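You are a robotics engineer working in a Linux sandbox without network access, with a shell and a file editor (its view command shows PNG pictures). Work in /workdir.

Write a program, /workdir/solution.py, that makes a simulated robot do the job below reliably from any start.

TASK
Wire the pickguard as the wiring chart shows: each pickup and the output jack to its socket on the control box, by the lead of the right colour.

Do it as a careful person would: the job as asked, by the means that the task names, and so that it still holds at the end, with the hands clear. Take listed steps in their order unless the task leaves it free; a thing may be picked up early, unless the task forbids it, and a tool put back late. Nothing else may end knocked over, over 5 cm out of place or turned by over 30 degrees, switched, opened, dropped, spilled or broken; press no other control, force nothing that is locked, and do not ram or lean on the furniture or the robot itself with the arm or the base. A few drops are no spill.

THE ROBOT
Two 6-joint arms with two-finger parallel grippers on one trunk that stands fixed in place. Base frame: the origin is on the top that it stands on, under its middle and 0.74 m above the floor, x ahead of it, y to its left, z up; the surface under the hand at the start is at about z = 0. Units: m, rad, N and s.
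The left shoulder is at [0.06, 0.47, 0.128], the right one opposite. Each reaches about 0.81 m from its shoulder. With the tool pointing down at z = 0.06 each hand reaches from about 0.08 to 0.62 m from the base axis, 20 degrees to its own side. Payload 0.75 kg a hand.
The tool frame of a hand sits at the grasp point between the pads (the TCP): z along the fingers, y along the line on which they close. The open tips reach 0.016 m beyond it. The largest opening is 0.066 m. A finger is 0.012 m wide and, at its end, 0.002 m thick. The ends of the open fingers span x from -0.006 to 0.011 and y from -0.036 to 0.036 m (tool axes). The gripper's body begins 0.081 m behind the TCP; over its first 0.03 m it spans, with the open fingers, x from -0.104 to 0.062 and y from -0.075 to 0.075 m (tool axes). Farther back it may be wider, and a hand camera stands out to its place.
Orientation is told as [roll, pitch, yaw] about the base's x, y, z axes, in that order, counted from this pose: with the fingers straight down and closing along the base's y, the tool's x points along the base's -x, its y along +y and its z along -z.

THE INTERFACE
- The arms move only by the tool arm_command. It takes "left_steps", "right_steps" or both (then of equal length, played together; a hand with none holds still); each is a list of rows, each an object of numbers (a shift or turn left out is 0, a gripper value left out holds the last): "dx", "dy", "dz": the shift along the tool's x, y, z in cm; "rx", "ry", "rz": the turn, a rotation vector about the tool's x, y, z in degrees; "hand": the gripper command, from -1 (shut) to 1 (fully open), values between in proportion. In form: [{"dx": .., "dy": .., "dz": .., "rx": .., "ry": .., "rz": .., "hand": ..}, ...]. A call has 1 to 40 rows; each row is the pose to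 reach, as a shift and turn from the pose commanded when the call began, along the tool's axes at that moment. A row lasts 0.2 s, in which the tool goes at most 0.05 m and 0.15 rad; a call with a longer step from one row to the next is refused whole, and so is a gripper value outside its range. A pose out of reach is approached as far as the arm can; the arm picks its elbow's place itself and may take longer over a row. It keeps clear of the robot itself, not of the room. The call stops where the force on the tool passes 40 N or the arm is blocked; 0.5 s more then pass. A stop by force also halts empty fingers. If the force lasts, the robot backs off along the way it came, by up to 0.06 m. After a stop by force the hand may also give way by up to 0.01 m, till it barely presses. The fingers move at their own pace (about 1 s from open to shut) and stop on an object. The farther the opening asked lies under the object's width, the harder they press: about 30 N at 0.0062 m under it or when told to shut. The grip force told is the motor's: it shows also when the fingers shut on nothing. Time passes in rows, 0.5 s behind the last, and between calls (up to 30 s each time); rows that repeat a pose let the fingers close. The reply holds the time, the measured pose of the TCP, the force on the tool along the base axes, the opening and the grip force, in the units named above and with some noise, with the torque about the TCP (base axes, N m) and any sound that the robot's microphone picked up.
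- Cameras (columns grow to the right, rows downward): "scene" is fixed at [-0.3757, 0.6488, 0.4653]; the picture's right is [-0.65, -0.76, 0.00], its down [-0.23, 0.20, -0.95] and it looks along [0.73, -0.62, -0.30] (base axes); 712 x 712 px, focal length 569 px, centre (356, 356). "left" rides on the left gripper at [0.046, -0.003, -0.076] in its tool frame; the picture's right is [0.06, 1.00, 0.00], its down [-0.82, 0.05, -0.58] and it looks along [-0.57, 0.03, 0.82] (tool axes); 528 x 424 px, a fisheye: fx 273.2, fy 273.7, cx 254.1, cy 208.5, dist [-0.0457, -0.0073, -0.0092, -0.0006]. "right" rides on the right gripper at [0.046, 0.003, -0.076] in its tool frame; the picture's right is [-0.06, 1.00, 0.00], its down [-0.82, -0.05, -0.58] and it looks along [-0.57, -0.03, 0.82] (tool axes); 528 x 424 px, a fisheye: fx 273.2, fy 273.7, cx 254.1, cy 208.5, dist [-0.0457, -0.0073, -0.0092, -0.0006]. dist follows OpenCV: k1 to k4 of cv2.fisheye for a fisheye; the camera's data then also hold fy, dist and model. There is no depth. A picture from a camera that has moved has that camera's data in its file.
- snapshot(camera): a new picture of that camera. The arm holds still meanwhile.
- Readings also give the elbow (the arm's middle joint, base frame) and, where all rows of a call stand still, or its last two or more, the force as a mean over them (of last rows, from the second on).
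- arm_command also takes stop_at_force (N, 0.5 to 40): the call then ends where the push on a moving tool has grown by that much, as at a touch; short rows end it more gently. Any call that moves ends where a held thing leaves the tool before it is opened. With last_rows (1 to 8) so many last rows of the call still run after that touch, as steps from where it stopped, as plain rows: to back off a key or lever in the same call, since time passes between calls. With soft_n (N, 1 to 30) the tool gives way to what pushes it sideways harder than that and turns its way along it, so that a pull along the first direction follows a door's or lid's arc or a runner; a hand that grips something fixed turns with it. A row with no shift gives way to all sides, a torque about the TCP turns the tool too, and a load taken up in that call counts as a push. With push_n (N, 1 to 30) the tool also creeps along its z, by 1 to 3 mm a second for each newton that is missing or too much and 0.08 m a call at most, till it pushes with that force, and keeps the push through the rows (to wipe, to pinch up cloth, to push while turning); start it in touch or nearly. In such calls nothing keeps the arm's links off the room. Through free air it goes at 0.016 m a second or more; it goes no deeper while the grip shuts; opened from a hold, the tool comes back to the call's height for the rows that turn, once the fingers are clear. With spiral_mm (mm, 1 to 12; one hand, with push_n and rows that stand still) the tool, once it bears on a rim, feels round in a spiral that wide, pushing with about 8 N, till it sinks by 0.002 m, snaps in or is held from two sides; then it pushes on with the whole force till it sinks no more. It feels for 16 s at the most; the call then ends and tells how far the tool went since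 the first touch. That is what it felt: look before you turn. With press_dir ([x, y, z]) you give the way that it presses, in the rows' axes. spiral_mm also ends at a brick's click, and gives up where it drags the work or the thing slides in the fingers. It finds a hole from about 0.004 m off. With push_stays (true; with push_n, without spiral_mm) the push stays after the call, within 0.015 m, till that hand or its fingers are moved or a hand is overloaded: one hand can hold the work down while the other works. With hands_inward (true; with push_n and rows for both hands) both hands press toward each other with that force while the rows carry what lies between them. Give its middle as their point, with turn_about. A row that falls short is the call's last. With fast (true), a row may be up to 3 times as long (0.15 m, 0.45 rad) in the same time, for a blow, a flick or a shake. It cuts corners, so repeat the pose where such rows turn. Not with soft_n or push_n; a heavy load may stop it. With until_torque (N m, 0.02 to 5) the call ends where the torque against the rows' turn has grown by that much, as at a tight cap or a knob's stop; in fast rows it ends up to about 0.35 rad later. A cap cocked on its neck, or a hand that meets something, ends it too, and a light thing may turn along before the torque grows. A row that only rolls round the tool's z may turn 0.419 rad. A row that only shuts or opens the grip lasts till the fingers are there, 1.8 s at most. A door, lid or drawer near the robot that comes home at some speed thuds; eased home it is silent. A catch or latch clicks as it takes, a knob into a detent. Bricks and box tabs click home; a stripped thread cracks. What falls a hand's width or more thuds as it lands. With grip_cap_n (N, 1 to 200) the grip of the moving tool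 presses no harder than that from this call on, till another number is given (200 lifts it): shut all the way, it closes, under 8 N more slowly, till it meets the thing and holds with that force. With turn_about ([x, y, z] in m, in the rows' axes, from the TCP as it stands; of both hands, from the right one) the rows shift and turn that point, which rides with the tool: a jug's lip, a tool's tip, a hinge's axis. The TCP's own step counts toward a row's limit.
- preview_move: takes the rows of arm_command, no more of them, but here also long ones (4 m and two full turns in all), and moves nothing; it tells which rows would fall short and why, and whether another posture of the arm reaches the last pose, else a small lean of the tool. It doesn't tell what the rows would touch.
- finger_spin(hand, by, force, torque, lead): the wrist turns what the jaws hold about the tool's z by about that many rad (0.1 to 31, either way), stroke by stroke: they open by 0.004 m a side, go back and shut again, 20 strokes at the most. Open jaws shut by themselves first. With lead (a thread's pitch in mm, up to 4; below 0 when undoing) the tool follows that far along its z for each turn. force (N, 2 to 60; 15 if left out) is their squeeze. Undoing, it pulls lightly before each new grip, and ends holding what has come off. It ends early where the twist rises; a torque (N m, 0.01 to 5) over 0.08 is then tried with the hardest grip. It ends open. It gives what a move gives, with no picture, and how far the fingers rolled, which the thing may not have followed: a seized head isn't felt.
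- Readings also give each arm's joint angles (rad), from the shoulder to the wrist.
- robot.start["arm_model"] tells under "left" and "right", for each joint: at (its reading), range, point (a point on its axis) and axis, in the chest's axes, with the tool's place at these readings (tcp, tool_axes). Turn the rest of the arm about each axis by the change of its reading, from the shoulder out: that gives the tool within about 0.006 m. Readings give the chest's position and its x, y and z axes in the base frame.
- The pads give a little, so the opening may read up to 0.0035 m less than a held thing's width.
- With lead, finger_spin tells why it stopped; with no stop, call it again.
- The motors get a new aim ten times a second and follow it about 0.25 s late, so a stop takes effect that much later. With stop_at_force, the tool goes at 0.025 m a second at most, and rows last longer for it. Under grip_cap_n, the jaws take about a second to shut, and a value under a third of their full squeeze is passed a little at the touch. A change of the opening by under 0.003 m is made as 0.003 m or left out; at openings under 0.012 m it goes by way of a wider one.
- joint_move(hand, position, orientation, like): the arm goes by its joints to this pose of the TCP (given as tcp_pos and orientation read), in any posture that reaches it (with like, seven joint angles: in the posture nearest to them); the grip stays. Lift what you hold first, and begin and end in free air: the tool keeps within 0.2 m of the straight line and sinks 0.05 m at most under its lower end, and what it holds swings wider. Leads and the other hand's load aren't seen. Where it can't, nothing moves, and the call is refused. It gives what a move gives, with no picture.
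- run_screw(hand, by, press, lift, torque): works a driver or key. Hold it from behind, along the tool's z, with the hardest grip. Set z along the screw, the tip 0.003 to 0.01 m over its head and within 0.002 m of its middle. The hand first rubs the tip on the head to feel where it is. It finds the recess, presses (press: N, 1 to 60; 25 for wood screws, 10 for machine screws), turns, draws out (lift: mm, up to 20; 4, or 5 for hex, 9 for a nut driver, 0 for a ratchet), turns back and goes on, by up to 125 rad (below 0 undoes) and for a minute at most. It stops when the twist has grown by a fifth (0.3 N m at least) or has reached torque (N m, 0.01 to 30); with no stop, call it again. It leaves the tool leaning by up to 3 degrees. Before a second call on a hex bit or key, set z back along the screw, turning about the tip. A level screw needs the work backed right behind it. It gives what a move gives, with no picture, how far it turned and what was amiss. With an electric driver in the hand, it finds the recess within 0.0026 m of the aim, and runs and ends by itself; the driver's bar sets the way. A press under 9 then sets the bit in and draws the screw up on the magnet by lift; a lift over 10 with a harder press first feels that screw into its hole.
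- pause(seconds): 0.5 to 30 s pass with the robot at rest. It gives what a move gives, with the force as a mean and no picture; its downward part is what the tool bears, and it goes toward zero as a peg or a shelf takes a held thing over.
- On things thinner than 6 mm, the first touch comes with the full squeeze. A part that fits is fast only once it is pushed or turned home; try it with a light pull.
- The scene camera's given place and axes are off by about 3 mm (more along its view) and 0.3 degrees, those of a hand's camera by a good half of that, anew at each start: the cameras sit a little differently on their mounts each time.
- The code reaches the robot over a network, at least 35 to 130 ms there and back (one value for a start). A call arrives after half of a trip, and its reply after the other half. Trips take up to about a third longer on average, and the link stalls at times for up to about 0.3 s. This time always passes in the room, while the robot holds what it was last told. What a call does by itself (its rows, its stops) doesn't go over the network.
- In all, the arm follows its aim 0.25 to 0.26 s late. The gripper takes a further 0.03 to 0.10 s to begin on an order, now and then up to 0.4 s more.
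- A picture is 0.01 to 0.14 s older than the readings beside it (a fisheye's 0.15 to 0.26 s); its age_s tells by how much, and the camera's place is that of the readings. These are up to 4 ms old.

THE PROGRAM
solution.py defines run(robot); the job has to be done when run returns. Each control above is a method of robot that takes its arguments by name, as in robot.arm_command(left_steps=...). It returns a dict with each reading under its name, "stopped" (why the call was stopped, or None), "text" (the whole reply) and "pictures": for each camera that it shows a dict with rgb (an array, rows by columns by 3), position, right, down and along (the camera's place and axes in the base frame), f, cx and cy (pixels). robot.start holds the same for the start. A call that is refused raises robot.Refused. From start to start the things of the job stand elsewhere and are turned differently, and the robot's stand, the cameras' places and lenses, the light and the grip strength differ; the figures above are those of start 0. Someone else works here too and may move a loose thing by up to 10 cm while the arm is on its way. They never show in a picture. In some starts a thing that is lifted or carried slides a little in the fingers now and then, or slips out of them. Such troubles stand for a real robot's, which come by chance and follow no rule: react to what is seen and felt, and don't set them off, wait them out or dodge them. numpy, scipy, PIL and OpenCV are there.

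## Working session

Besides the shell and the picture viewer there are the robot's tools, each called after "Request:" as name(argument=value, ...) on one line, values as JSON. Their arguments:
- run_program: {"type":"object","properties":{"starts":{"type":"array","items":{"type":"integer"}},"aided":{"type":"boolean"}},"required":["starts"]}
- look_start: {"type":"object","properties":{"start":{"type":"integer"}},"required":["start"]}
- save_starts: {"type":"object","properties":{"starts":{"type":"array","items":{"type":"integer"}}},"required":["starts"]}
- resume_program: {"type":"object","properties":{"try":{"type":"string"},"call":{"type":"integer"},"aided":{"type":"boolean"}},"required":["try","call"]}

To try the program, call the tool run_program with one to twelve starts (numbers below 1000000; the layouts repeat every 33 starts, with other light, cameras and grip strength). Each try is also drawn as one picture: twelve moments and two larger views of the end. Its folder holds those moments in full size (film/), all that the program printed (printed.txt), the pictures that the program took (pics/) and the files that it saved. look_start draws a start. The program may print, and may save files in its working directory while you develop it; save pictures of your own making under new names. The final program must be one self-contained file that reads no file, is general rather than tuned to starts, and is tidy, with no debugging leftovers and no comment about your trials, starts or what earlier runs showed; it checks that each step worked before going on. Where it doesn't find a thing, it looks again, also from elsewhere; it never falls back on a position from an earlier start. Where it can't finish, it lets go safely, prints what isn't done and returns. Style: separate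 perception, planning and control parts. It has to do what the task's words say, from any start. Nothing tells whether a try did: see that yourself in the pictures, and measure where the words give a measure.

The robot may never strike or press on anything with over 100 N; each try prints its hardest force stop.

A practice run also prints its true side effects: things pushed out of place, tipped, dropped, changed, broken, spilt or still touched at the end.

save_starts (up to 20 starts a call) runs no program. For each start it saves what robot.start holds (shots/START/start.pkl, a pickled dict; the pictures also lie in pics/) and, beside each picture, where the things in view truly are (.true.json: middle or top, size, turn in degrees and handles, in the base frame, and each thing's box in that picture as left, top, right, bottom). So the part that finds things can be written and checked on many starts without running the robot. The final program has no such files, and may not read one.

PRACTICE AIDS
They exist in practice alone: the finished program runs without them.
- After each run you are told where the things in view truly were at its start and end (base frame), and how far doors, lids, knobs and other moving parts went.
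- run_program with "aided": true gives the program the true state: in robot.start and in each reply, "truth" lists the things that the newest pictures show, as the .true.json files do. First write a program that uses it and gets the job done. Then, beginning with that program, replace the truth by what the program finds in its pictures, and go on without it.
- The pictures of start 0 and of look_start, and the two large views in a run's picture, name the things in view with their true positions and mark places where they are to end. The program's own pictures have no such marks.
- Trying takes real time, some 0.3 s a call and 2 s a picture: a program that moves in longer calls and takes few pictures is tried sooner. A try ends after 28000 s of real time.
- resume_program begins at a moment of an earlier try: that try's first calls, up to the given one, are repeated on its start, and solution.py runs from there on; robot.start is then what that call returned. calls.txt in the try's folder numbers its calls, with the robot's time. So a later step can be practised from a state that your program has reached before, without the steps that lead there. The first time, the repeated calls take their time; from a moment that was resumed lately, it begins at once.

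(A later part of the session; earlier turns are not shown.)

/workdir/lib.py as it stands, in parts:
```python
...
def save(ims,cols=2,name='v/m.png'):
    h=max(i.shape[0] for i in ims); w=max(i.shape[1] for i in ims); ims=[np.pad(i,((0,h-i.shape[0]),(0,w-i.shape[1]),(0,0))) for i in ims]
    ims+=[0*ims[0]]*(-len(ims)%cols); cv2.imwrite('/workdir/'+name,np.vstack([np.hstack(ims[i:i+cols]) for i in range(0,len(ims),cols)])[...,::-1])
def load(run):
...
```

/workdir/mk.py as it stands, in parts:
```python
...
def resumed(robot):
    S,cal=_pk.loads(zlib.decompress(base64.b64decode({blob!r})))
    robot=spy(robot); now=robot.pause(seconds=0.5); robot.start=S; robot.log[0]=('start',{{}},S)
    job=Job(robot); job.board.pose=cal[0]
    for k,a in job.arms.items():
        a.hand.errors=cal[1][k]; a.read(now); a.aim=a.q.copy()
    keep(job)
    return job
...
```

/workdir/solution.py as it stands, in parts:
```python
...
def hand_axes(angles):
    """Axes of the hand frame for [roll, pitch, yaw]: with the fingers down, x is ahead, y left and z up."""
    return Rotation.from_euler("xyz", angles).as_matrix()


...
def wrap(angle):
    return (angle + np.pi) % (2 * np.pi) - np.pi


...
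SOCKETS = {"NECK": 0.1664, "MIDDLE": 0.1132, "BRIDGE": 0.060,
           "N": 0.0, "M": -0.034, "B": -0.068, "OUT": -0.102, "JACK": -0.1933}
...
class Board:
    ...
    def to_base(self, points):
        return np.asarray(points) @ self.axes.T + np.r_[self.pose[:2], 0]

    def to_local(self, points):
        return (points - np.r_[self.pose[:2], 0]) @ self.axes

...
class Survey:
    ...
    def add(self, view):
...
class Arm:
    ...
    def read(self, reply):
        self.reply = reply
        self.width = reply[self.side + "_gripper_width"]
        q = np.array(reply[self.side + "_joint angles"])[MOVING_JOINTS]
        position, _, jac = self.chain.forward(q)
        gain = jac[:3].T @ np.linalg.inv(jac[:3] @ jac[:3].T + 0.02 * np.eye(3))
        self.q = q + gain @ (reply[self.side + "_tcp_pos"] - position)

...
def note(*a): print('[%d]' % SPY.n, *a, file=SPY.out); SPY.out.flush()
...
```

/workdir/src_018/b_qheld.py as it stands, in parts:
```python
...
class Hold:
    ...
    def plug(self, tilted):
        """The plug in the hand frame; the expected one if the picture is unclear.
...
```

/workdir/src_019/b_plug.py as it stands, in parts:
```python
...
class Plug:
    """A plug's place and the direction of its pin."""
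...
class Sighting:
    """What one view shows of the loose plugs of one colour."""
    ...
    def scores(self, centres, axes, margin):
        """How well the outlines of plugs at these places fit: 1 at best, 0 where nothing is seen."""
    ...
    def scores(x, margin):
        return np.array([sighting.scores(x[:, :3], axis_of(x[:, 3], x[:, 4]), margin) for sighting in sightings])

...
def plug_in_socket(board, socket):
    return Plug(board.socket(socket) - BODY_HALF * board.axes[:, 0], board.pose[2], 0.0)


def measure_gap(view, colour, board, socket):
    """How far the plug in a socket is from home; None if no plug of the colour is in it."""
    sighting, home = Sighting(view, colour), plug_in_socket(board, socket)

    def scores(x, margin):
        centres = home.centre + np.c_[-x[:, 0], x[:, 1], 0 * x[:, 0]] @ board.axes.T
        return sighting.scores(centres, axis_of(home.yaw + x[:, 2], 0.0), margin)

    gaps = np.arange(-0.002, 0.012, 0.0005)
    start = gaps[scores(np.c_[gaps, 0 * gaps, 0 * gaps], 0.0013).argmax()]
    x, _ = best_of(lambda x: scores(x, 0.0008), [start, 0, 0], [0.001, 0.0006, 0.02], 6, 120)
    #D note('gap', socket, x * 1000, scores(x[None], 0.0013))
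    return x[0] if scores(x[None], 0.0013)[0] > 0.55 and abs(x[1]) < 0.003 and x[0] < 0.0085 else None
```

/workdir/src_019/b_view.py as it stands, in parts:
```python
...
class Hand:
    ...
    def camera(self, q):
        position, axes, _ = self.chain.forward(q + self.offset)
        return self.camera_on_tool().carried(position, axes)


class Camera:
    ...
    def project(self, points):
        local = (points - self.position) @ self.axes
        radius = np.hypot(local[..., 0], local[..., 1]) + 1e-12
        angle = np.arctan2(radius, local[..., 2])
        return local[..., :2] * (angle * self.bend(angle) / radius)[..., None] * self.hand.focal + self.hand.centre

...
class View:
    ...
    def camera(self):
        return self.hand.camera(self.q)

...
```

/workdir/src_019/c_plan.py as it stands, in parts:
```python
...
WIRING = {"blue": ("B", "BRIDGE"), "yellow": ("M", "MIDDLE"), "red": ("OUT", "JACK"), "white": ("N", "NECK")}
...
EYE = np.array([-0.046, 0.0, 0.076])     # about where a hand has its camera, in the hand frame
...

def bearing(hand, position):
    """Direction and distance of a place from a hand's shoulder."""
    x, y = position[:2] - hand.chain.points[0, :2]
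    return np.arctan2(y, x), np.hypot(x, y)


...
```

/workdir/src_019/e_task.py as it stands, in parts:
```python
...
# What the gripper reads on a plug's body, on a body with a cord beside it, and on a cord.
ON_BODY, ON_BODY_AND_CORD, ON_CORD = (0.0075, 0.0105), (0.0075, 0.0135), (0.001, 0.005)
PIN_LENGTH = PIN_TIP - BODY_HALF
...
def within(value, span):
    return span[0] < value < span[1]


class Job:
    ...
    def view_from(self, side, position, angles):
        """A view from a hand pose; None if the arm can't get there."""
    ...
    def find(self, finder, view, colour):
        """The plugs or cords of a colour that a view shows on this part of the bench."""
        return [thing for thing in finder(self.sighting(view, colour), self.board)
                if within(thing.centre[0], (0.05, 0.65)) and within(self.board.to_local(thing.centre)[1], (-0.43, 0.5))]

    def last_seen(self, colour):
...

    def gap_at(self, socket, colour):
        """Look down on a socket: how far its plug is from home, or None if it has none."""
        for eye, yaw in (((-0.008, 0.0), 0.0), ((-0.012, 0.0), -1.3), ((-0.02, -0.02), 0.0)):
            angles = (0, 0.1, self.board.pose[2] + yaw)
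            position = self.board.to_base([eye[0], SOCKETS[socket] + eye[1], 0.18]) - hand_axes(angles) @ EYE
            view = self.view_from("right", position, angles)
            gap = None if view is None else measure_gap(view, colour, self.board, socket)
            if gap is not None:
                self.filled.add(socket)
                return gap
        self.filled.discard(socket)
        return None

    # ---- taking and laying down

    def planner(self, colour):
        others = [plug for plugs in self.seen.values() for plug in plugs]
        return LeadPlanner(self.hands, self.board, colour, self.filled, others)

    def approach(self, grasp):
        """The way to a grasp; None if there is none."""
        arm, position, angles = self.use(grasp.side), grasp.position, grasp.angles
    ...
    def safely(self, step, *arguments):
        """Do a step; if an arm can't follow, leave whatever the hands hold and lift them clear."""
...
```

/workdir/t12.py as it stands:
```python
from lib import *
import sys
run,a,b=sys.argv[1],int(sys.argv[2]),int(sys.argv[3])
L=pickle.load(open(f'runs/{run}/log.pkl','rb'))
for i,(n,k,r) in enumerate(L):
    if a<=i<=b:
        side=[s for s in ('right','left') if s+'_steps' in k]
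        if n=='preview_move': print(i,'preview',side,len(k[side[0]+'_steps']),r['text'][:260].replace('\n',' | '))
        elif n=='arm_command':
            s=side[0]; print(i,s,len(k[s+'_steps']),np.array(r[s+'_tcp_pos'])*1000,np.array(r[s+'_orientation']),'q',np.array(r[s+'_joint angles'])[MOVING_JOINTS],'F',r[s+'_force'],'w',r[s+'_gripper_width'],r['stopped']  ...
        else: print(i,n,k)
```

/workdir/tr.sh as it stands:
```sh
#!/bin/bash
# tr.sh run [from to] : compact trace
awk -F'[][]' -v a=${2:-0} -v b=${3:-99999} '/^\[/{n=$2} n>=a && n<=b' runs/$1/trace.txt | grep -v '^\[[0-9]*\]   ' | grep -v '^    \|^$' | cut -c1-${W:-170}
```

```bash
cd /workdir && W=150 ./tr.sh 019_start12 | awk -F'[][]' '$2>380' | head -110
```

```text
[393] down [-3.63 -0.41 -9.78] [-6.5, 3.5, 10.0]
[394] shut 0.009 (-3.6 0.0 -10.2 y0 p-0.1 s0.00)
[404] held red OUT 0.009 (-3.6 0.0 -10.2 y0 p-0.1 s0.00) (-3.3 0.2 -8.9 y0 p-0.1 s0.86) hand [ 298.38 -318.47   46.17] TRUE [ 297. -318.   36.] y0 t94
[412] glide [-0.59  0.65  1.6 ] aim (0, 0) pitch 0.05
[423] pushed True [13.54  0.7  -0.4 ] snap 14.0
[430] gap OUT [-0.95  0.05  2.98] [1.]
[434] search red ['(207.6 -458.5 5.0 y241 p0.0 s0.97)']
[458] tug red [ 207.55 -458.53    5.  ] 10
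[463] cord right (235.9 -415.3 5.0 y45 p0.0 s0.00) 0.011535898
[478] down [  0.17   0.59 -10.21] [1.2, 0.5, 3.7]
[479] shut 0.0003 (0.2 0.0 -10.2 y0 p0.1 s0.00)
[487] cord right (254.3 -398.9 5.0 y38 p0.0 s0.00) 0.014775192
[502] down [ 2.13  0.06 -9.96] [2.0, 1.1, 8.0]
[503] shut 0.0003 (2.1 0.0 -10.2 y0 p0.1 s0.00)
[511] cord right (264.0 -391.3 5.0 y38 p0.0 s0.00) 0.002918612
[525] down [  0.21   0.08 -10.11] [-2.5, -1.8, 14.4]
[526] shut 0.0009 (0.2 0.0 -10.2 y0 p-0.1 s0.00)
[535] cord right (239.0 -408.3 5.0 y38 p0.0 s0.00) 0.17392617
[540] cord right (250.4 -397.9 5.0 y38 p0.0 s0.00) 0.21175702
[545] search red ['(203.3 -453.9 5.0 y238 p0.0 s0.97)']
[569] tug red [ 203.29 -453.92    5.  ] 11
[579] cord right (231.2 -414.7 5.0 y45 p0.0 s0.00) 0.11096446
[585] cord right (227.3 -419.4 5.0 y45 p0.0 s0.00) 0.003029976
[598] down [ -1.79   1.17 -10.21] [-2.8, 0.1, 8.4]
[599] shut 0.0009 (-1.8 0.0 -10.2 y0 p0.3 s0.00)
[607] cord right (236.3 -410.4 5.0 y38 p0.0 s0.00) 0.00042048196
[622] down [ -0.31  -0.27 -10.29] [-2.8, -1.6, 8.2]
[623] shut 0.0006 (-0.3 0.0 -10.2 y0 p-0.0 s0.00)
[631] cord right (249.1 -398.7 5.0 y38 p0.0 s0.00) 0.0059286896
[645] down [ -0.85   0.35 -10.26] [-2.8, -0.7, 4.2]
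[646] shut 0.0006 (-0.8 0.0 -10.2 y0 p0.3 s0.00)
[654] cord right (267.4 -383.2 5.0 y38 p0.0 s0.00) 0.0007291019
[669] down [  0.81  -0.15 -10.15] [-2.5, 0.0, 5.0]
[670] shut 0.0006 (0.8 0.0 -10.2 y0 p-0.2 s0.00)
[677] search red ['(197.7 -448.0 5.0 y231 p0.0 s0.98)']
[701] tug red [ 197.71 -447.95    5.  ] 10
[710] cord right (234.0 -409.0 5.0 y38 p0.0 s0.00) 0.0039748885
[724] down [ -1.14   0.01 -10.25] [-3.2, -0.9, 11.8]
[725] shut 0.0009 (-1.1 0.0 -10.2 y0 p0.3 s0.00)
[733] cord right (248.1 -397.7 5.0 y38 p0.0 s0.00) 0.001155194
[747] down [ -2.41   0.7  -10.19] [0.4, -1.2, 9.2]
[748] shut 0.0009 (-2.4 0.0 -10.2 y0 p0.5 s0.00)
[756] cord right (264.8 -386.1 5.0 y38 p0.0 s0.00) 0.007090956
[771] down [  0.02   0.28 -10.11] [-2.7, -2.0, 14.2]
[772] shut 0.0006 (0.0 0.0 -10.2 y0 p0.2 s0.00)
[856] search red ['(196.1 -446.4 5.0 y231 p0.0 s0.97)']
[882] tug red [ 196.1  -446.38    5.  ] 11
[888] cord right (213.0 -425.9 5.0 y53 p0.0 s0.00) 1.2659472e-05
[897] cord right (245.4 -397.9 5.0 y38 p0.0 s0.00) 0.0074090445
[911] down [ -0.57   0.33 -10.33] [0.4, -1.6, 9.0]
[912] shut 0.0009 (-0.6 0.0 -10.2 y0 p0.2 s0.00)
[920] cord right (229.7 -407.4 5.0 y38 p0.0 s0.00) 0.00012768082
[934] down [  1.2   -0.03 -10.21] [-2.9, -1.9, 5.9]
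[935] shut 0.0009 (1.2 0.0 -10.2 y0 p-0.3 s0.00)
[943] cord right (256.4 -387.9 5.0 y38 p0.0 s0.00) 0.0050417706
[956] down [ -0.46  -0.49 -10.22] [1.3, 0.8, 2.9]
[957] shut 0.0006 (-0.5 0.0 -10.2 y0 p0.1 s0.00)
[964] search red ['(194.1 -444.0 5.0 y229 p0.0 s0.98)']
[988] tug red [ 194.08 -443.97    5.  ] 10
[997] cord right (231.2 -406.4 5.0 y38 p0.0 s0.00) 0.0010861143
[1011] down [  0.46  -0.91 -10.13] [-5.8, -1.5, 9.8]
[1012] shut 0.0009 (0.5 0.0 -10.2 y0 p-0.1 s0.00)
[1020] cord right (263.9 -382.8 5.0 y38 p0.0 s0.00) 0.0042573544
[1034] down [ -1.46  -0.39 -10.03] [-5.2, -4.5, 12.3]
[1035] shut 0.0009 (-1.5 0.0 -10.2 y0 p0.2 s0.00)
[1043] cord right (246.5 -392.5 5.0 y38 p0.0 s0.00) 0.0027693838
[1057] down [  0.12  -0.11 -10.42] [-9.0, -3.8, 7.9]
[1058] shut 0.0006 (0.1 0.0 -10.2 y0 p0.1 s0.00)
[1065] search red ['(192.8 -441.8 5.0 y230 p0.0 s0.99)']
[1089] tug red [ 192.8  -441.79    5.  ] 12
[1094] cord right (224.5 -407.8 5.0 y38 p0.0 s0.00) 0.0015881369
[1110] down [  1.51  -0.38 -10.23] [-5.9, -6.0, 14.2]
[1111] shut 0.0009 (1.5 0.0 -10.2 y0 p-0.3 s0.00)
[1120] cord right (222.4 -406.5 5.0 y38 p0.0 s0.00) 0.029527908
[1134] down [  4.43  -0.26 -10.27] [-5.6, -1.6, 8.9]
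[1135] shut 0.0009 (4.4 0.0 -10.2 y0 p0.0 s0.00)
[1144] cord right (228.5 -400.2 5.0 y30 p0.0 s0.00) 0.00010811553
[1158] down [  0.2   -0.51 -10.48] [6.9, 2.4, -1.5]
[1159] shut 0.0006 (0.2 0.0 -10.2 y0 p0.1 s0.00)
[1167] cord right (242.8 -391.7 5.0 y30 p0.0 s0.00) 0.0010713619
[1181] down [ -1.88   0.45 -10.29] [3.4, 0.4, 5.0]
[1182] shut 0.0006 (-1.9 0.0 -10.2 y0 p0.5 s0.00)
[1190] cord right (257.7 -382.6 5.0 y30 p0.0 s0.00) 0.002557287
[1204] down [ -0.73   0.04 -10.17] [-5.7, -1.5, 9.2]
[1205] shut 0.0006 (-0.7 0.0 -10.2 y0 p0.3 s0.00)
[1212] search red ['(186.4 -433.2 5.0 y225 p0.0 s0.97)']
[1236] tug red [ 186.42 -433.18    5.  ] 8
[1241] cord right (214.7 -406.5 5.0 y38 p0.0 s0.00) 0.0057590245
[1255] down [ -1.3    0.15 -10.28] [-4.6, -0.4, 8.1]
[1256] shut 0.0009 (-1.3 0.0 -10.2 y0 p0.3 s0.00)
[1264] cord right (227.8 -398.5 5.0 y30 p0.0 s0.00) 0.0014395319
[1278] down [  0.29   0.21 -10.19] [-0.2, -1.0, 10.2]
[1279] shut 0.0006 (0.3 0.0 -10.2 y0 p0.0 s0.00)
[1287] cord right (239.8 -390.3 5.0 y30 p0.0 s0.00) 0.0013792377
[1301] down [ -4.58   0.29 -10.21] [-4.7, -2.3, 11.7]
[1302] shut 0.0006 (-4.6 0.0 -10.2 y0 p0.1 s0.00)
[1310] cord right (263.8 -376.7 5.0 y38 p0.0 s0.00) 0.009694909
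[1324] down [ -2.29  -0.3  -10.13] [-3.1, -1.9, 5.4]
[1325] shut 0.0009 (-2.3 0.0 -10.2 y0 p-0.0 s0.00)
[1409] search red ['(185.1 -431.4 5.0 y222 p0.0 s0.97)']
[1431] tug red [ 185.13 -431.38    5.  ] 9
[1436] cord right (206.9 -411.7 5.0 y45 p0.0 s0.00) 0.0002064645
[1443] cord right (228.7 -396.8 5.0 y30 p0.0 s0.00) 0.005150371
[1456] down [ -0.38  -0.26 -10.38] [5.9, 3.0, -1.0]
[1457] shut 0.0006 (-0.4 0.0 -10.2 y0 p0.2 s0.00)
[1465] cord right (247.3 -385.1 5.0 y30 p0.0 s0.00) 0.012225773
[1481] down [ -5.2    0.58 -10.27] [-4.2, 0.4, 6.2]
[1482] shut 0.0009 (-5.2 0.0 -10.2 y0 p0.3 s0.00)
[1490] cord right (217.8 -402.9 5.0 y30 p0.0 s0.00) 0.0013941223
[1504] down [  0.39   0.38 -10.38] [-1.4, 1.2, 3.4]
```

```bash
cd /workdir && cat pv.py && cat > t18.py <<'EOF'
from lib import *
run=sys.argv[1]; colour=sys.argv[2]; socket=sys.argv[3]
L,H,V,b=load(run); ims=[]
for n in map(int,sys.argv[4:]):
    v=min(V,key=lambda v:abs(v.n-n)); s=Sighting(v,colour)
    c=v.camera.project(plug_in_socket(b,socket).centre).round().astype(int)
    r=60; sl=np.s_[max(c[1]-r,0):c[1]+r,max(c[0]-r,0):c[0]+r]
    im=cv2.resize(v.rgb[sl],None,fx=4,fy=4,interpolation=cv2.INTER_CUBIC).clip(0,255).astype(np.uint8)
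    m=cv2.resize(np.dstack([s.maps[colour][sl]*255]*3),None,fx=4,fy=4).astype(np.uint8)
    ims+=[im,m]; print(v.n,measure_gap(v,colour,b,socket))
save(ims,4)
EOF
python3 t18.py 019_start11 white N 695 699 && cp v/m.png v/a.png && python3 t18.py 019_start11 white NECK 813 1625 && python3 -c "
import cv2,numpy as np
cv2.imwrite('v/m.png',np.vstack([cv2.imread('v/a.png'),cv2.imread('v/m.png')]))"
```

```text
from lib import *
import sys
# pv run n1 n2 ... : pictures of a run
L,H,V,b=load(sys.argv[1]); ims=[]
for n in sys.argv[2:]:
    v=min(V,key=lambda v:abs(v.n-int(n))); im=(255*(big(v,1.2)/255.)**.8).astype(np.uint8); cv2.putText(im,str(v.n),(4,22),0,.8,(255,0,255),2); ims.append(im)
save(ims,3)
695 None
699 -0.000978094254832246
813 None
1625 None
```

View /workdir/v/m.png

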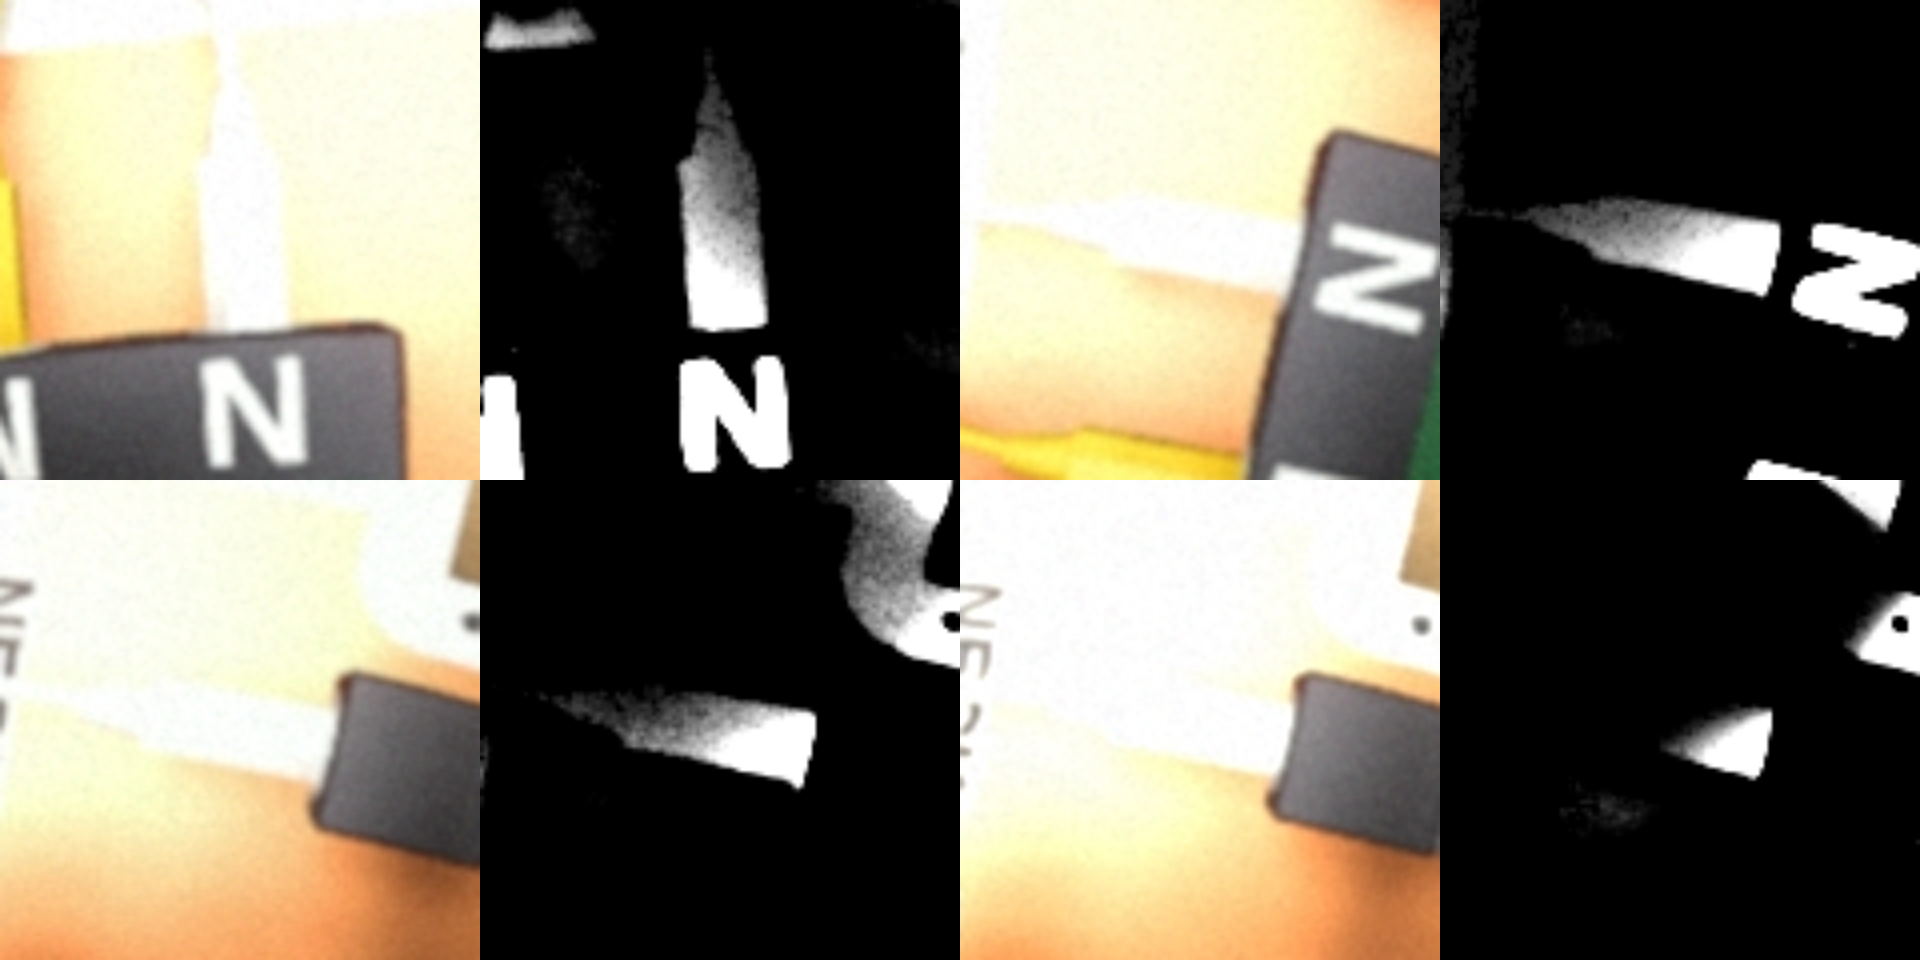

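```bash
cd /workdir && cat > st.py <<'EOF'
import re,sys,glob,collections
res=collections.defaultdict(list)
for pre in sys.argv[1:]:
  for f in sorted(glob.glob(f'runs/{pre}*/trace.txt')):
    out=[]; sock=None; picks=0; tugs=0; gaps=[]
    for l in open(f):
        m=re.match(r'\[(\d+)\] (\S+) (.*)',l)
        if not m: continue
        n,k,r=m.groups()
        if k=='held': sock=r.split()[1]; 
        if k=='shut': picks+=1
        if k=='tug': tugs+=1
        if k=='regrip': out.append('REGRIP')
        if k=='HEARD': out.append('<'+r+'>')
        if k=='STOP': out.append('STOP@'+n)
        if k=='Traceback': out.append('EXC@'+n)
        if k=='gap': gaps.append(float(re.findall(r'\[([-\d.]+)\]',r)[-1]))
        if k=='pushed' and r[0] in 'TF':
            ok=r.startswith('True'); out.append(sock+('' if ok and 'snap' in r else '?' if ok else '-')); res[sock].append(ok)
    print(f.split('/')[1],'calls',n,'picks',picks,'tugs',tugs,'mingap %.2f'%min(gaps or [0]),' '.join(out))
print({k:f'{sum(v)}/{len(v)}' for k,v in res.items()})
EOF
python3 st.py 019
```

```text
019_start10 calls 933 picks 13 tugs 0 mingap 0.87 B- B BRIDGE M MIDDLE OUT- OUT STOP@618 JACK N NECK
019_start11 calls 2166 picks 27 tugs 4 mingap 0.05 B BRIDGE M- M MIDDLE OUT JACK N NECK <pop> NECK- NECK- NECK- NECK- NECK- NECK- NECK- NECK STOP@1885 EXC@1885 STOP@1886
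019_start12 calls 2145 picks 46 tugs 9 mingap 0.00 B- B BRIDGE M MIDDLE OUT N- N NECK- NECK- NECK- NECK
019_start2 calls 797 picks 10 tugs 0 mingap 0.95 B BRIDGE- BRIDGE M MIDDLE OUT- OUT JACK? REGRIP N NECK
019_start4 calls 729 picks 9 tugs 0 mingap 0.98 B BRIDGE- BRIDGE M- M MIDDLE OUT JACK N NECK
019_start5 calls 860 picks 10 tugs 0 mingap 0.95 B BRIDGE M MIDDLE- MIDDLE OUT- OUT- OUT? REGRIP JACK N- N NECK
019_start8 calls 896 picks 10 tugs 0 mingap 0.00 B BRIDGE M MIDDLE OUT STOP@436 JACK- JACK- JACK- JACK- JACK- JACK- JACK N NECK
019_start9 calls 860 picks 11 tugs 0 mingap 0.92 B BRIDGE M MIDDLE- MIDDLE- MIDDLE OUT- OUT JACK N NECK- NECK
{'B': '8/10', 'BRIDGE': '8/10', 'M': '8/10', 'MIDDLE': '8/11', 'OUT': '8/13', 'JACK': '7/13', 'N': '8/10', 'NECK': '9/20'}
```

```bash
cd /workdir && W=140 ./tr.sh 019_start8 436 700; echo; W=140 ./tr.sh 019_start10 585 640; grep -n -A14 '^\[60[5-9]\] down\|^\[61[0-9]\] down' runs/019_start10/trace.txt | head -0
```

```text
[436] STOP chest axes: [[1.0, 0.0, 0.0], [0.0, 1.0, 0.0], [0.0, 0.0, 1.0]]
[442] inspect 3 (240.1 -382.5 6.3 y293 p-0.8 s0.98) TRUE [ 240. -385.    5.] y-67 t90
[442] grasp right False 0 [ 0.    0.   -1.17] 0.002 0.022 cost -0.75 blocked 0.01
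[455] down [ -1.65  -1.74 -10.67] [-3.7, 1.1, -0.9]
[456] shut 0.0096 (-1.6 0.0 -10.2 y0 p-0.4 s0.00)
[463] held red JACK 0.0096 (-1.6 0.0 -10.2 y0 p-0.4 s0.00) (-0.7 0.1 -10.2 y0 p-0.4 s0.82) hand [ 295.76 -407.49   47.99] TRUE [ 296. -409. 
[471] glide [-3.29 -1.22 -1.06] aim (0, 0) pitch 0.01
[479] pushed False [ 0.36 -0.35  1.8 ] NO CLICK 8.0
[484] held red JACK 0.0096 (-1.6 0.0 -10.2 y0 p-0.4 s0.00) (-0.7 -0.0 -10.2 y0 p-0.4 s0.75) hand [ 294.83 -408.23   48.96] TRUE [ 295. -409.
[491] glide [-2.39  0.03 -0.45] aim (0, 0) pitch 0.01
[498] pushed False [ 1.14 -0.41 -1.  ] NO CLICK 8.0
[503] held red JACK 0.0096 (-1.6 0.0 -10.2 y0 p-0.4 s0.00) (-1.0 0.2 -10.2 y0 p-0.4 s0.76) hand [ 295.95 -407.62   48.41] TRUE [ 296. -409. 
[511] glide [-1.56 -0.08 -1.57] aim (0, -0.0017) pitch 0.01
[517] pushed False [-0.4   2.08 -2.84] NO CLICK 8.0
[522] held red JACK 0.0096 (-1.6 0.0 -10.2 y0 p-0.4 s0.00) (-1.0 0.1 -10.2 y0 p-0.4 s0.76) hand [ 294.82 -407.79   49.04] TRUE [ 295. -409. 
[530] glide [-2.07  0.41  2.47] aim (0, 0.0017) pitch 0.01
[536] pushed False [-0.19  0.23  3.42] NO CLICK 8.0
[541] held red JACK 0.0096 (-1.6 0.0 -10.2 y0 p-0.4 s0.00) (-1.0 0.1 -10.2 y0 p-0.4 s0.71) hand [ 296.83 -407.7    48.86] TRUE [ 297. -409. 
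[548] glide [-1.8   1.94  0.5 ] aim (0.0015, 0) pitch 0.01
[554] pushed False [-0.21  1.68 -1.33] NO CLICK 8.0
[559] held red JACK 0.0096 (-1.6 0.0 -10.2 y0 p-0.4 s0.00) (-1.0 0.1 -10.2 y0 p-0.4 s0.79) hand [ 294.9  -407.9    47.73] TRUE [ 295. -409. 
[566] glide [-4.06 -1.79 -0.16] aim (-0.0015, 0) pitch 0.01
[575] pushed False [-0.32 -2.43 -2.44] NO CLICK 8.0
[579] laid [ 206.13 -317.55   18.24] [-0.   -0.01  0.  ] 0.0096
[585] gap JACK [ 9.26 -0.79 36.93] [0.06]
[589] gap JACK [-2.91 -0.28  7.  ] [0.]
[593] gap JACK [-2.91 -0.28  7.  ] [0.]
[597] search red ['(206.0 -326.1 5.0 y308 p0.0 s0.95)']
[610] inspect 3 (205.7 -326.2 6.5 y309 p-2.3 s0.97) TRUE [ 206. -328.    5.] y-51 t90
[610] grasp right False 0 [ 0.    0.   -0.89] 0.0 0.022 cost -0.78 blocked 0.02
[623] down [ -0.51  -0.8  -10.53] [0.0, -0.7, 2.0]
[624] shut 0.0096 (-0.5 0.0 -10.2 y0 p-0.0 s0.00)
[631] held red JACK 0.0096 (-0.5 0.0 -10.2 y0 p-0.0 s0.00) (0.5 0.1 -10.2 y0 p-0.0 s0.75) hand [ 293.76 -407.31   49.16] TRUE [ 295. -409.  
[639] glide [-0.87  0.4   1.6 ] aim (0, 0) pitch 0.00
[656] pushed True [16.35 -0.8   0.84] snap 18.0
[663] gap JACK [ -0.72  -0.51 -18.93] [0.97]
[669] search white ['(318.1 120.8 5.0 y205 p0.0 s0.99)', '(334.6 81.7 5.0 y205 p0.0 s0.94)', '(308.6 275.1 5.0 y251 p0.0 s0.54)']
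[682] inspect 3 (318.2 120.9 8.3 y203 p-5.8 s0.97) TRUE [318. 118.   5.] y202 t90
[682] grasp left True 0 [0.   0.   0.41] 0.0 0.022 cost 1.49 blocked 0.00
[695] down [ -1.05   1.28 -11.25] [3.8, -3.4, 5.5]
[696] shut 0.0088 (-1.1 0.0 -10.2 y0 p0.2 s0.00)

[585] gap OUT [-0.37  0.17 -9.99] [1.]
[589] search red ['(235.3 -421.1 5.0 y227 p0.0 s0.99)']
[603] inspect 3 (235.8 -421.0 6.0 y227 p-2.1 s0.99) TRUE [ 233. -421.    5.] y226 t90
[603] grasp right False 0 [ 0.    0.   -2.33] 0.0 0.022 cost -0.56 blocked 0.00
[617] down [  0.25  -1.31 -10.05] [-3.7, -1.4, 13.1]
[618] STOP stopped in row 1 (right hand): the force on the tool passed its limit at 40 N (the readings are from after the stop); the command
[619] shut 0.0091 (0.2 0.0 -10.2 y0 p-0.2 s0.00)
[630] held red JACK 0.0091 (0.2 0.0 -10.2 y0 p-0.2 s0.00) (0.8 1.0 -10.2 y0 p-0.2 s0.83) hand [ 342.12 -358.75   49.16] TRUE [ 343. -356.   
[638] glide [-2.69  0.74 -0.34] aim (0, 0) pitch 0.00
```

```bash
cd /workdir && grep -h 'held red JACK' runs/019_start8/trace.txt | cut -c1-6,85-200; grep -A22 '^\[639\] glide' runs/019_start8/trace.txt | cut -c1-130;  grep -A9 '^\[491\] glide' runs/019_start8/trace.txt | cut -c1-130; grep -B12 -A2 '^\[617\] down' runs/019_start10/trace.txt | cut -c1-200; python3 t12.py 019_start10 616 620; python3 t12.py 019_start8 435 437
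```

```text
[463] s0.82) hand [ 295.76 -407.49   47.99] TRUE [ 296. -409.   38.] y0 t90
[484]  s0.75) hand [ 294.83 -408.23   48.96] TRUE [ 295. -409.   39.] y0 t90
[503] s0.76) hand [ 295.95 -407.62   48.41] TRUE [ 296. -409.   38.] y0 t90
[522] s0.76) hand [ 294.82 -407.79   49.04] TRUE [ 295. -409.   39.] y0 t91
[541] s0.71) hand [ 296.83 -407.7    48.86] TRUE [ 297. -409.   39.] y0 t91
[559] s0.79) hand [ 294.9  -407.9    47.73] TRUE [ 295. -409.   37.] y0 t91
[631] 0.75) hand [ 293.76 -407.31   49.16] TRUE [ 295. -409.   39.] y0 t90
[639] glide [-0.87  0.4   1.6 ] aim (0, 0) pitch 0.00
[640]   push 0.0 [0. 0.] [1.02 0.1  0.14] [-7.1, -1.8, 0.7] 0.0096 
[641]   push 0.0 [0. 0.] [ 1.91 -0.7  -0.41] [-11.2, -2.5, 3.0] 0.0096 
[642]   push 0.0 [0. 0.] [ 2.07 -0.52 -1.08] [-12.7, -2.9, 3.7] 0.0096 
[643]   push 2.0 [0. 0.] [ 3.45 -0.55 -1.49] [-9.6, -1.1, 0.2] 0.0092 
[644]   push 2.0 [0. 0.] [ 4.34 -0.41 -1.66] [-13.8, -2.4, 1.6] 0.0092 
[645]   push 2.0 [0. 0.] [ 4.63 -0.48 -1.62] [-15.3, -0.3, -0.2] 0.0092 
[646]   push 4.0 [0. 0.] [ 7.12 -0.52 -1.42] [-11.7, -2.0, -0.7] 0.0092 
[647]   push 6.0 [0. 0.] [ 7.28 -0.56 -1.69] [-17.5, -2.8, 5.9] 0.0092 
[648]   push 8.0 [0. 0.] [ 7.33 -0.57 -2.07] [-22.4, -3.3, 6.2] 0.0092 
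[649]   push 10.0 [0. 0.] [ 7.32 -0.4  -2.16] [-27.2, -2.7, 5.7] 0.0092 
[650]   push 12.0 [0. 0.] [ 7.41 -0.45 -2.33] [-26.2, -2.9, 3.4] 0.0092 
[651]   push 14.0 [0. 0.] [ 7.48 -0.42 -2.4 ] [-30.7, -3.5, 3.8] 0.0092 
[652]   push 16.0 [-0.25  2.43] [ 8.19 -0.62 -2.42] [-28.1, -1.0, 1.7] 0.0092 
[653]   push 16.0 [-0.25  2.43] [ 8.51 -0.64 -2.32] [-29.5, -2.4, 0.9] 0.0088 
[654]   push 18.0 [0.06 4.67] [ 9.51 -0.52 -1.9 ] [-35.4, -2.6, 0.1] 0.0088 
[655]   push 18.0 [0.06 4.67] [10.02 -0.5  -1.74] [-34.5, -2.9, -0.3] 0.0088 
[656]   push 18.0 [0.02 5.45] [16.35 -0.8   0.84] [-31.8, -2.2, -3.5] 0.0088 snap
[656] pushed True [16.35 -0.8   0.84] snap 18.0
[663] gap JACK [ -0.72  -0.51 -18.93] [0.97]
[669] search white ['(318.1 120.8 5.0 y205 p0.0 s0.99)', '(334.6 81.7 5.0 y205 p0.0 s0.94)', '(308.6 275.1 5.0 y251 p0.0 s0.54)']
[682]   views [1.   0.96 0.96]
[682]   views [1.   0.96 0.96]
[491] glide [-2.39  0.03 -0.45] aim (0, 0) pitch 0.01
[492]   push 0.0 [0. 0.] [-1.6   0.15 -0.73] [-5.7, -1.4, 1.3] 0.0096 
[493]   push 0.0 [0. 0.] [-1.03  0.37 -1.23] [-6.5, -0.6, 1.1] 0.0096 
[494]   push 2.0 [0. 0.] [ 0.33  0.14 -0.75] [-6.5, -1.2, 2.4] 0.0096 
[495]   push 2.0 [0. 0.] [ 0.68 -0.32 -0.92] [-10.3, -2.2, 3.0] 0.0096 
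[496]   push 4.0 [0. 0.] [ 1.09 -0.45 -1.  ] [-15.9, -1.2, 5.5] 0.0096 
[497]   push 6.0 [0. 0.] [ 1.06 -0.41 -1.01] [-17.8, -1.7, 3.9] 0.0096 
[498]   push 8.0 [0. 0.] [ 1.14 -0.41 -1.  ] [-18.5, -1.6, 6.5] 0.0096 
[498] pushed False [ 1.14 -0.41 -1.  ] NO CLICK 8.0
[503] held red JACK 0.0096 (-1.6 0.0 -10.2 y0 p-0.4 s0.00) (-1.0 0.2 -10.2 y0 p-0.4 s0.76) hand [ 295.95 -407.62   48.41] TRUE [ 2
[603] inspect 3 (235.8 -421.0 6.0 y227 p-2.1 s0.99) TRUE [ 233. -421.    5.] y226 t90
[603] grasp right False 0 [ 0.    0.   -2.33] 0.0 0.022 cost -0.56 blocked 0.00
[607]   down 16.0 [-0.39  1.81 15.29] [1.4, 0.0, 5.0]
[608]   down 12.0 [ 0.04 -1.3   9.36] [1.6, 0.8, 5.3]
[609]   down 9.0 [-1.71 -0.49  8.15] [1.1, 1.1, 5.0]
[610]   down 6.0 [-0.87 -0.03  4.12] [1.0, 1.0, 5.2]
[611]   down 4.0 [ 0.44 -0.7   1.72] [1.3, 0.6, 4.1]
[612]   down 3.0 [ 1.84 -0.72  1.58] [3.1, 0.1, -2.9]
[613]   down 2.0 [ 0.82 -0.37  1.46] [2.8, -0.5, 1.3]
[614]   down 1.0 [-1.04  2.16  1.58] [6.9, 2.5, -1.2]
[615]   down 0.0 [-0.2   1.14  0.02] [2.1, -0.6, 7.3]
[616]   down -1.0 [-0.18  1.1  -0.05] [0.0, -1.1, 9.4]
[617] down [  0.25  -1.31 -10.05] [-3.7, -1.4, 13.1]
[618] STOP stopped in row 1 (right hand): the force on the tool passed its limit at 40 N (the readings are from after the stop); the commanded pose is now the me
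[619] shut 0.0091 (0.2 0.0 -10.2 y0 p-0.2 s0.00)
616 right 1 [ 234.8 -417.3   16.5] [-0.03  0.02 -2.33] q [ 0.25 -0.28  2.66  0.06  0.76  2.54] F [0.0, -1.1, 9.4] w 0.022   | 
617 right 1 [ 234.9 -417.4   16.5] [-0.03  0.02 -2.33] q [ 0.25 -0.28  2.66  0.06  0.76  2.54] F [-3.7, -1.4, 13.1] w 0.0225   | 
618 right 1 [ 230.7 -412.8   16.5] [-0.04  0.02 -2.32] q [ 0.27 -0.28  2.66  0.06  0.77  2.55] F [4.5, 1.3, 1.2] w 0.0091 stopped in row 1 (right hand): the force on the tool passed its limit at 40 N (the readings are from after the stop); the commanded pose is now the measured one  | 
619 right 1 [ 230.7 -412.8   16.5] [-0.04  0.02 -2.32] q [ 0.27 -0.28  2.66  0.06  0.77  2.55] F [3.3, 1.3, 0.8] w 0.0091   | 
620 right 1 [ 229.4 -413.    27.6] [-0.04  0.02 -2.33] q [ 0.28 -0.33  2.65  0.06  0.82  2.56] F [0.3, -0.7, -6.1] w 0.0091   | 
435 preview ['right'] 3 every row is in reach
436 right 4 [ 206.  -415.6   86.9] [-0.01  0.02 -1.18] q [ 0.33 -0.58  2.58  0.02  1.15  1.5 ] F [5.7, 2.6, -0.5] w 0.0656   | ["right hand out of reach, approached as far as the arm can: row 4 (row 4: the arm would meet the robot's body; short by 0.004 m and 0.0 rad)"]
437 pause {'seconds': 0.5}
```

```bash
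cd /workdir; grep -il spiral *.py x/*.py runs/*/solution.py 2>/dev/null | head
```

```text
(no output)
```

```bash
cd /workdir && W=150 ./tr.sh 019_start2 395 520; W=150 ./tr.sh 019_start5 470 600 | tail -22
```

```text
[395] pushed True [13.   -0.21  0.  ] snap 14.0
[402] gap MIDDLE [ -0.08   0.37 -11.  ] [1.]
[406] search red ['(405.0 -462.3 5.0 y190 p0.0 s0.94)', '(412.5 -503.3 5.0 y190 p0.0 s0.91)']
[419] inspect 3 (412.9 -503.0 6.4 y190 p-4.4 s0.88) TRUE [ 413. -500.    5.] y190 t90
[419] grasp right True 0 [0.   0.   0.18] 0.004 0.022 cost 1.06 blocked 0.04
[435] down [ 3.63  0.35 -9.31] [-5.4, 1.5, 7.5]
[436] shut 0.0092 (3.6 0.0 -10.2 y0 p0.2 s0.00)
[444] laid [ 221.57 -272.7    16.02] [ 0.01 -0.    3.14] 0.009
[451] search red ['(203.6 -295.3 5.0 y325 p0.0 s0.96)', '(243.5 -355.3 5.0 y264 p0.0 s0.91)']
[464] inspect 3 (204.5 -295.6 6.3 y325 p-1.9 s0.99) TRUE [ 208. -294.    5.] y-34 t90
[464] grasp right False 0 [ 0.    0.   -0.61] 0.0 0.022 cost -0.89 blocked 0.02
[477] down [  0.26  -0.56 -10.97] [-3.0, -5.7, 7.3]
[478] shut 0.0092 (0.3 0.0 -10.2 y0 p-0.0 s0.00)
[485] held red OUT 0.0092 (0.3 0.0 -10.2 y0 p-0.0 s0.00) (-0.8 0.0 -10.3 y0 p-0.0 s0.84) hand [ 340.98 -271.24   47.22] TRUE [ 345. -268.   37.] y-1 t
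[493] glide [-2.13  1.63 -0.27] aim (0, 0) pitch -0.00
[500] pushed False [-0.5  -3.2  -2.41] NO CLICK 8.0
[505] held red OUT 0.009 (0.3 0.0 -10.2 y0 p-0.0 s0.00) (-0.8 0.0 -10.3 y0 p-0.0 s0.85) hand [ 341.76 -271.48   48.35] TRUE [ 345. -268.   38.] y0 t90
[512] glide [-2.5   0.52 -0.16] aim (0, 0) pitch 0.00
[470] held red OUT 0.0088 (0.4 0.0 -10.2 y0 p0.0 s0.00) (0.2 -0.3 -14.9 y0 p0.0 s0.87) hand [ 290.93 -322.76   48.52] TRUE [ 293. -319.   37.] y186 t8
[477] glide [-2.84 -0.02 -0.55] aim (0, 0) pitch -0.00
[485] pushed False [ 1.19  2.55 -0.92] NO CLICK 8.0
[490] held red OUT 0.0088 (0.4 0.0 -10.2 y0 p0.0 s0.00) (0.3 -0.3 -15.1 y0 p0.0 s0.87) hand [ 291.55 -321.29   47.67] TRUE [ 293. -318.   36.] y186 t8
[498] glide [-2.69  0.07 -1.97] aim (0, -0.0017) pitch -0.19
[519] pushed True [10.27  0.41 -1.02] NO CLICK 18.0
[526] gap OUT [ 5.63  0.48 -4.25] [1.]
[534] regrip False 0.0092 [ 8.87  0.17 -0.85]
[539] pushed [15.07  0.4  -0.57] snap 10.0
[546] gap OUT [-0.41  0.36 -8.27] [1.]
[550] search red ['(164.3 -328.2 5.0 y255 p0.0 s0.98)', '(262.7 -264.1 5.0 y134 p0.0 s0.52)']
[563] inspect 3 (164.4 -328.6 6.4 y256 p-2.1 s0.99) TRUE [ 164. -327.    5.] y268 t90
[563] grasp right False 0 [ 0.    0.   -1.82] 0.0 0.022 cost -0.58 blocked 0.01
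[577] down [  0.87   0.5  -10.63] [-5.2, -3.3, 9.7]
[578] shut 0.0092 (0.9 0.0 -10.2 y0 p-0.2 s0.00)
[585] held red JACK 0.0092 (0.9 0.0 -10.2 y0 p-0.2 s0.00) (0.5 -0.2 -10.7 y0 p-0.2 s0.86) hand [ 290.73 -412.95   47.63] TRUE [ 294. -409.   38.] y-15
[593] glide [-0.5   0.28 -0.74] aim (0, 0) pitch -0.02
```

```bash
cd /workdir
python3 - <<'EOF'
def sub(f,a,b):
    s=open('src/'+f).read(); assert s.count(a)==1,(f,a,s.count(a)); open('src/'+f,'w').write(s.replace(a,b))
sub('b_plug.py','''    """How far the plug in a socket is from home; None if no plug of the colour is in it."""''','''    """How clearly a view shows a plug of the colour in a socket (up to 1), and how far that plug is from home."""''')
sub('b_plug.py','''    return x[0] if scores(x[None], 0.0013)[0] > 0.55 and abs(x[1]) < 0.003 and x[0] < 0.0085 else None
''','''    return scores(x[None], 0.0013)[0] * (abs(x[1]) < 0.003 and x[0] < 0.0085), x[0]


def is_plugged_in(plug, board, sockets):
    """Whether a plug that was taken to lie on the pickguard is rather in one of the sockets."""
    x, y, _ = board.to_local(plug.centre)
    return (-0.021 < x < 0 and abs(wrap(plug.yaw - board.pose[2])) < 0.3
            and any(abs(y - SOCKETS[socket]) < 0.012 for socket in sockets))
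''')
sub('c_plan.py','''def bearing(hand, position):''','''def socket_views(board, socket):
    """Hand poses that show a socket, as (side, position, angles): from above, and from the sides to get out of glare."""
    for side, sideways, yaw in (("right", 0.0, 0.0), ("right", -0.13, 1.2), ("right", 0.0, -1.3),
                                ("right", 0.13, -1.0), ("left", 0.13, -1.2)):
        angles = (0, 0.1, board.pose[2] + yaw)
        yield side, board.to_base([-0.01, SOCKETS[socket] + sideways, 0.18]) - hand_axes(angles) @ EYE, angles


def bearing(hand, position):''')
s=open('src/e_task.py').read()
a=s.index('    def gap_at('); b=s.index('    # ---- taking and laying down')
s=s[:a]+'''    def gap_at(self, socket, colour):
        """Look at a socket: how far its plug is from home, or None if it has none."""
        clearness, gap = 0.0, None
        for pose in socket_views(self.board, socket):
            view = self.view_from(*pose)
            if view is not None:
                clearness, gap = max((clearness, gap), measure_gap(view, colour, self.board, socket),
                                     key=lambda result: result[0])
            if clearness > 0.75:
                break
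        if clearness < 0.45:
            self.filled.discard(socket)
            return None
        self.filled.add(socket)
        return gap

'''+s[b:]
open('src/e_task.py','w').write(s)
sub('e_task.py','(0.0075, 0.0135), (0.001, 0.005)','(0.0075, 0.0135), (0.0001, 0.004)')
sub('e_task.py','''        """The plugs or cords of a colour that a view shows on this part of the bench."""''','''        """The loose plugs or the cords of a colour that a view shows on this part of the bench."""''')
sub('e_task.py','''within(self.board.to_local(thing.centre)[1], (-0.43, 0.5))]''','''within(self.board.to_local(thing.centre)[1], (-0.43, 0.5))
                and not is_plugged_in(thing, self.board, WIRING[colour])]''')
EOF
cat x/e2.py; cat > x/e3.py <<'EOF'
def _run(robot):
    job=resumed(robot); job.parked={'left'}
    job.filled={'B','BRIDGE','M','MIDDLE','OUT'}
    job.seen['red']=[Plug((0.207,-0.458,0.005),4.2,0,0.9)]
    for attempt in range(6):
        if job.safely(job.advance,'JACK','red',attempt): break
EOF
cat > x/e4.py <<'EOF'
def _run(robot):
    job=resumed(robot); job.parked={'left'}
    for socket,colour in (('NECK','white'),('N','white'),('JACK','red'),('BRIDGE','blue')):
        for pose in socket_views(job.board,socket):
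            v=job.view_from(*pose)
            note(socket,pose[0],None if v is None else measure_gap(v,colour,job.board,socket))
EOF
python3 mk.py 019_start12 x/e3.py
```

```text
def _run(robot):
    job=resumed(robot); arm=job.arms['right']; socket='MIDDLE'; gap=0.0
    line = Line(job.board, socket, Plug((0.017, 0, -GRIP_DEPTH), 0.0, 0.0))
    depth = PIN_LENGTH - gap
    arm.go(*line.pose(depth - 0.006, (0, 0.03)), opening=RELEASE_OPENING, height=0.085)
    arm.move(line.pose(depth - 0.006), tolerance=0.002)
    for back in (0.003, 0.0):
        arm.play([arm.joints_for(*line.pose(depth - back), arm.q)])
    lead = arm.aim - arm.q
    arm.grip(0.0)
    note('boot', arm.width, line.error(arm) * 1000, 'lead', lead*1000)
    d0=line.error(arm)[0]
    for F in (2,7,12):
      for side in (0,2,4,2,0,-2,-4,-6,-8,-6,-4,-2,0,2,0):
        if F==2 and side<-4: continue
        p,a=line.pose(d0+0.001,(0,0))
        arm.press(p,a,lead,line.axes@[F,side,0],line.hole)
        note('F',F,'side',side,line.error(arm)*1000,(arm.angles-a)*1000,arm.reply['right_force'],arm.reply['right_ft_torque'],'lag',((arm.aim-arm.q)*1000).round())
        if arm.reply['stopped']: break
    arm.relax(); job.let_go(arm)
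```

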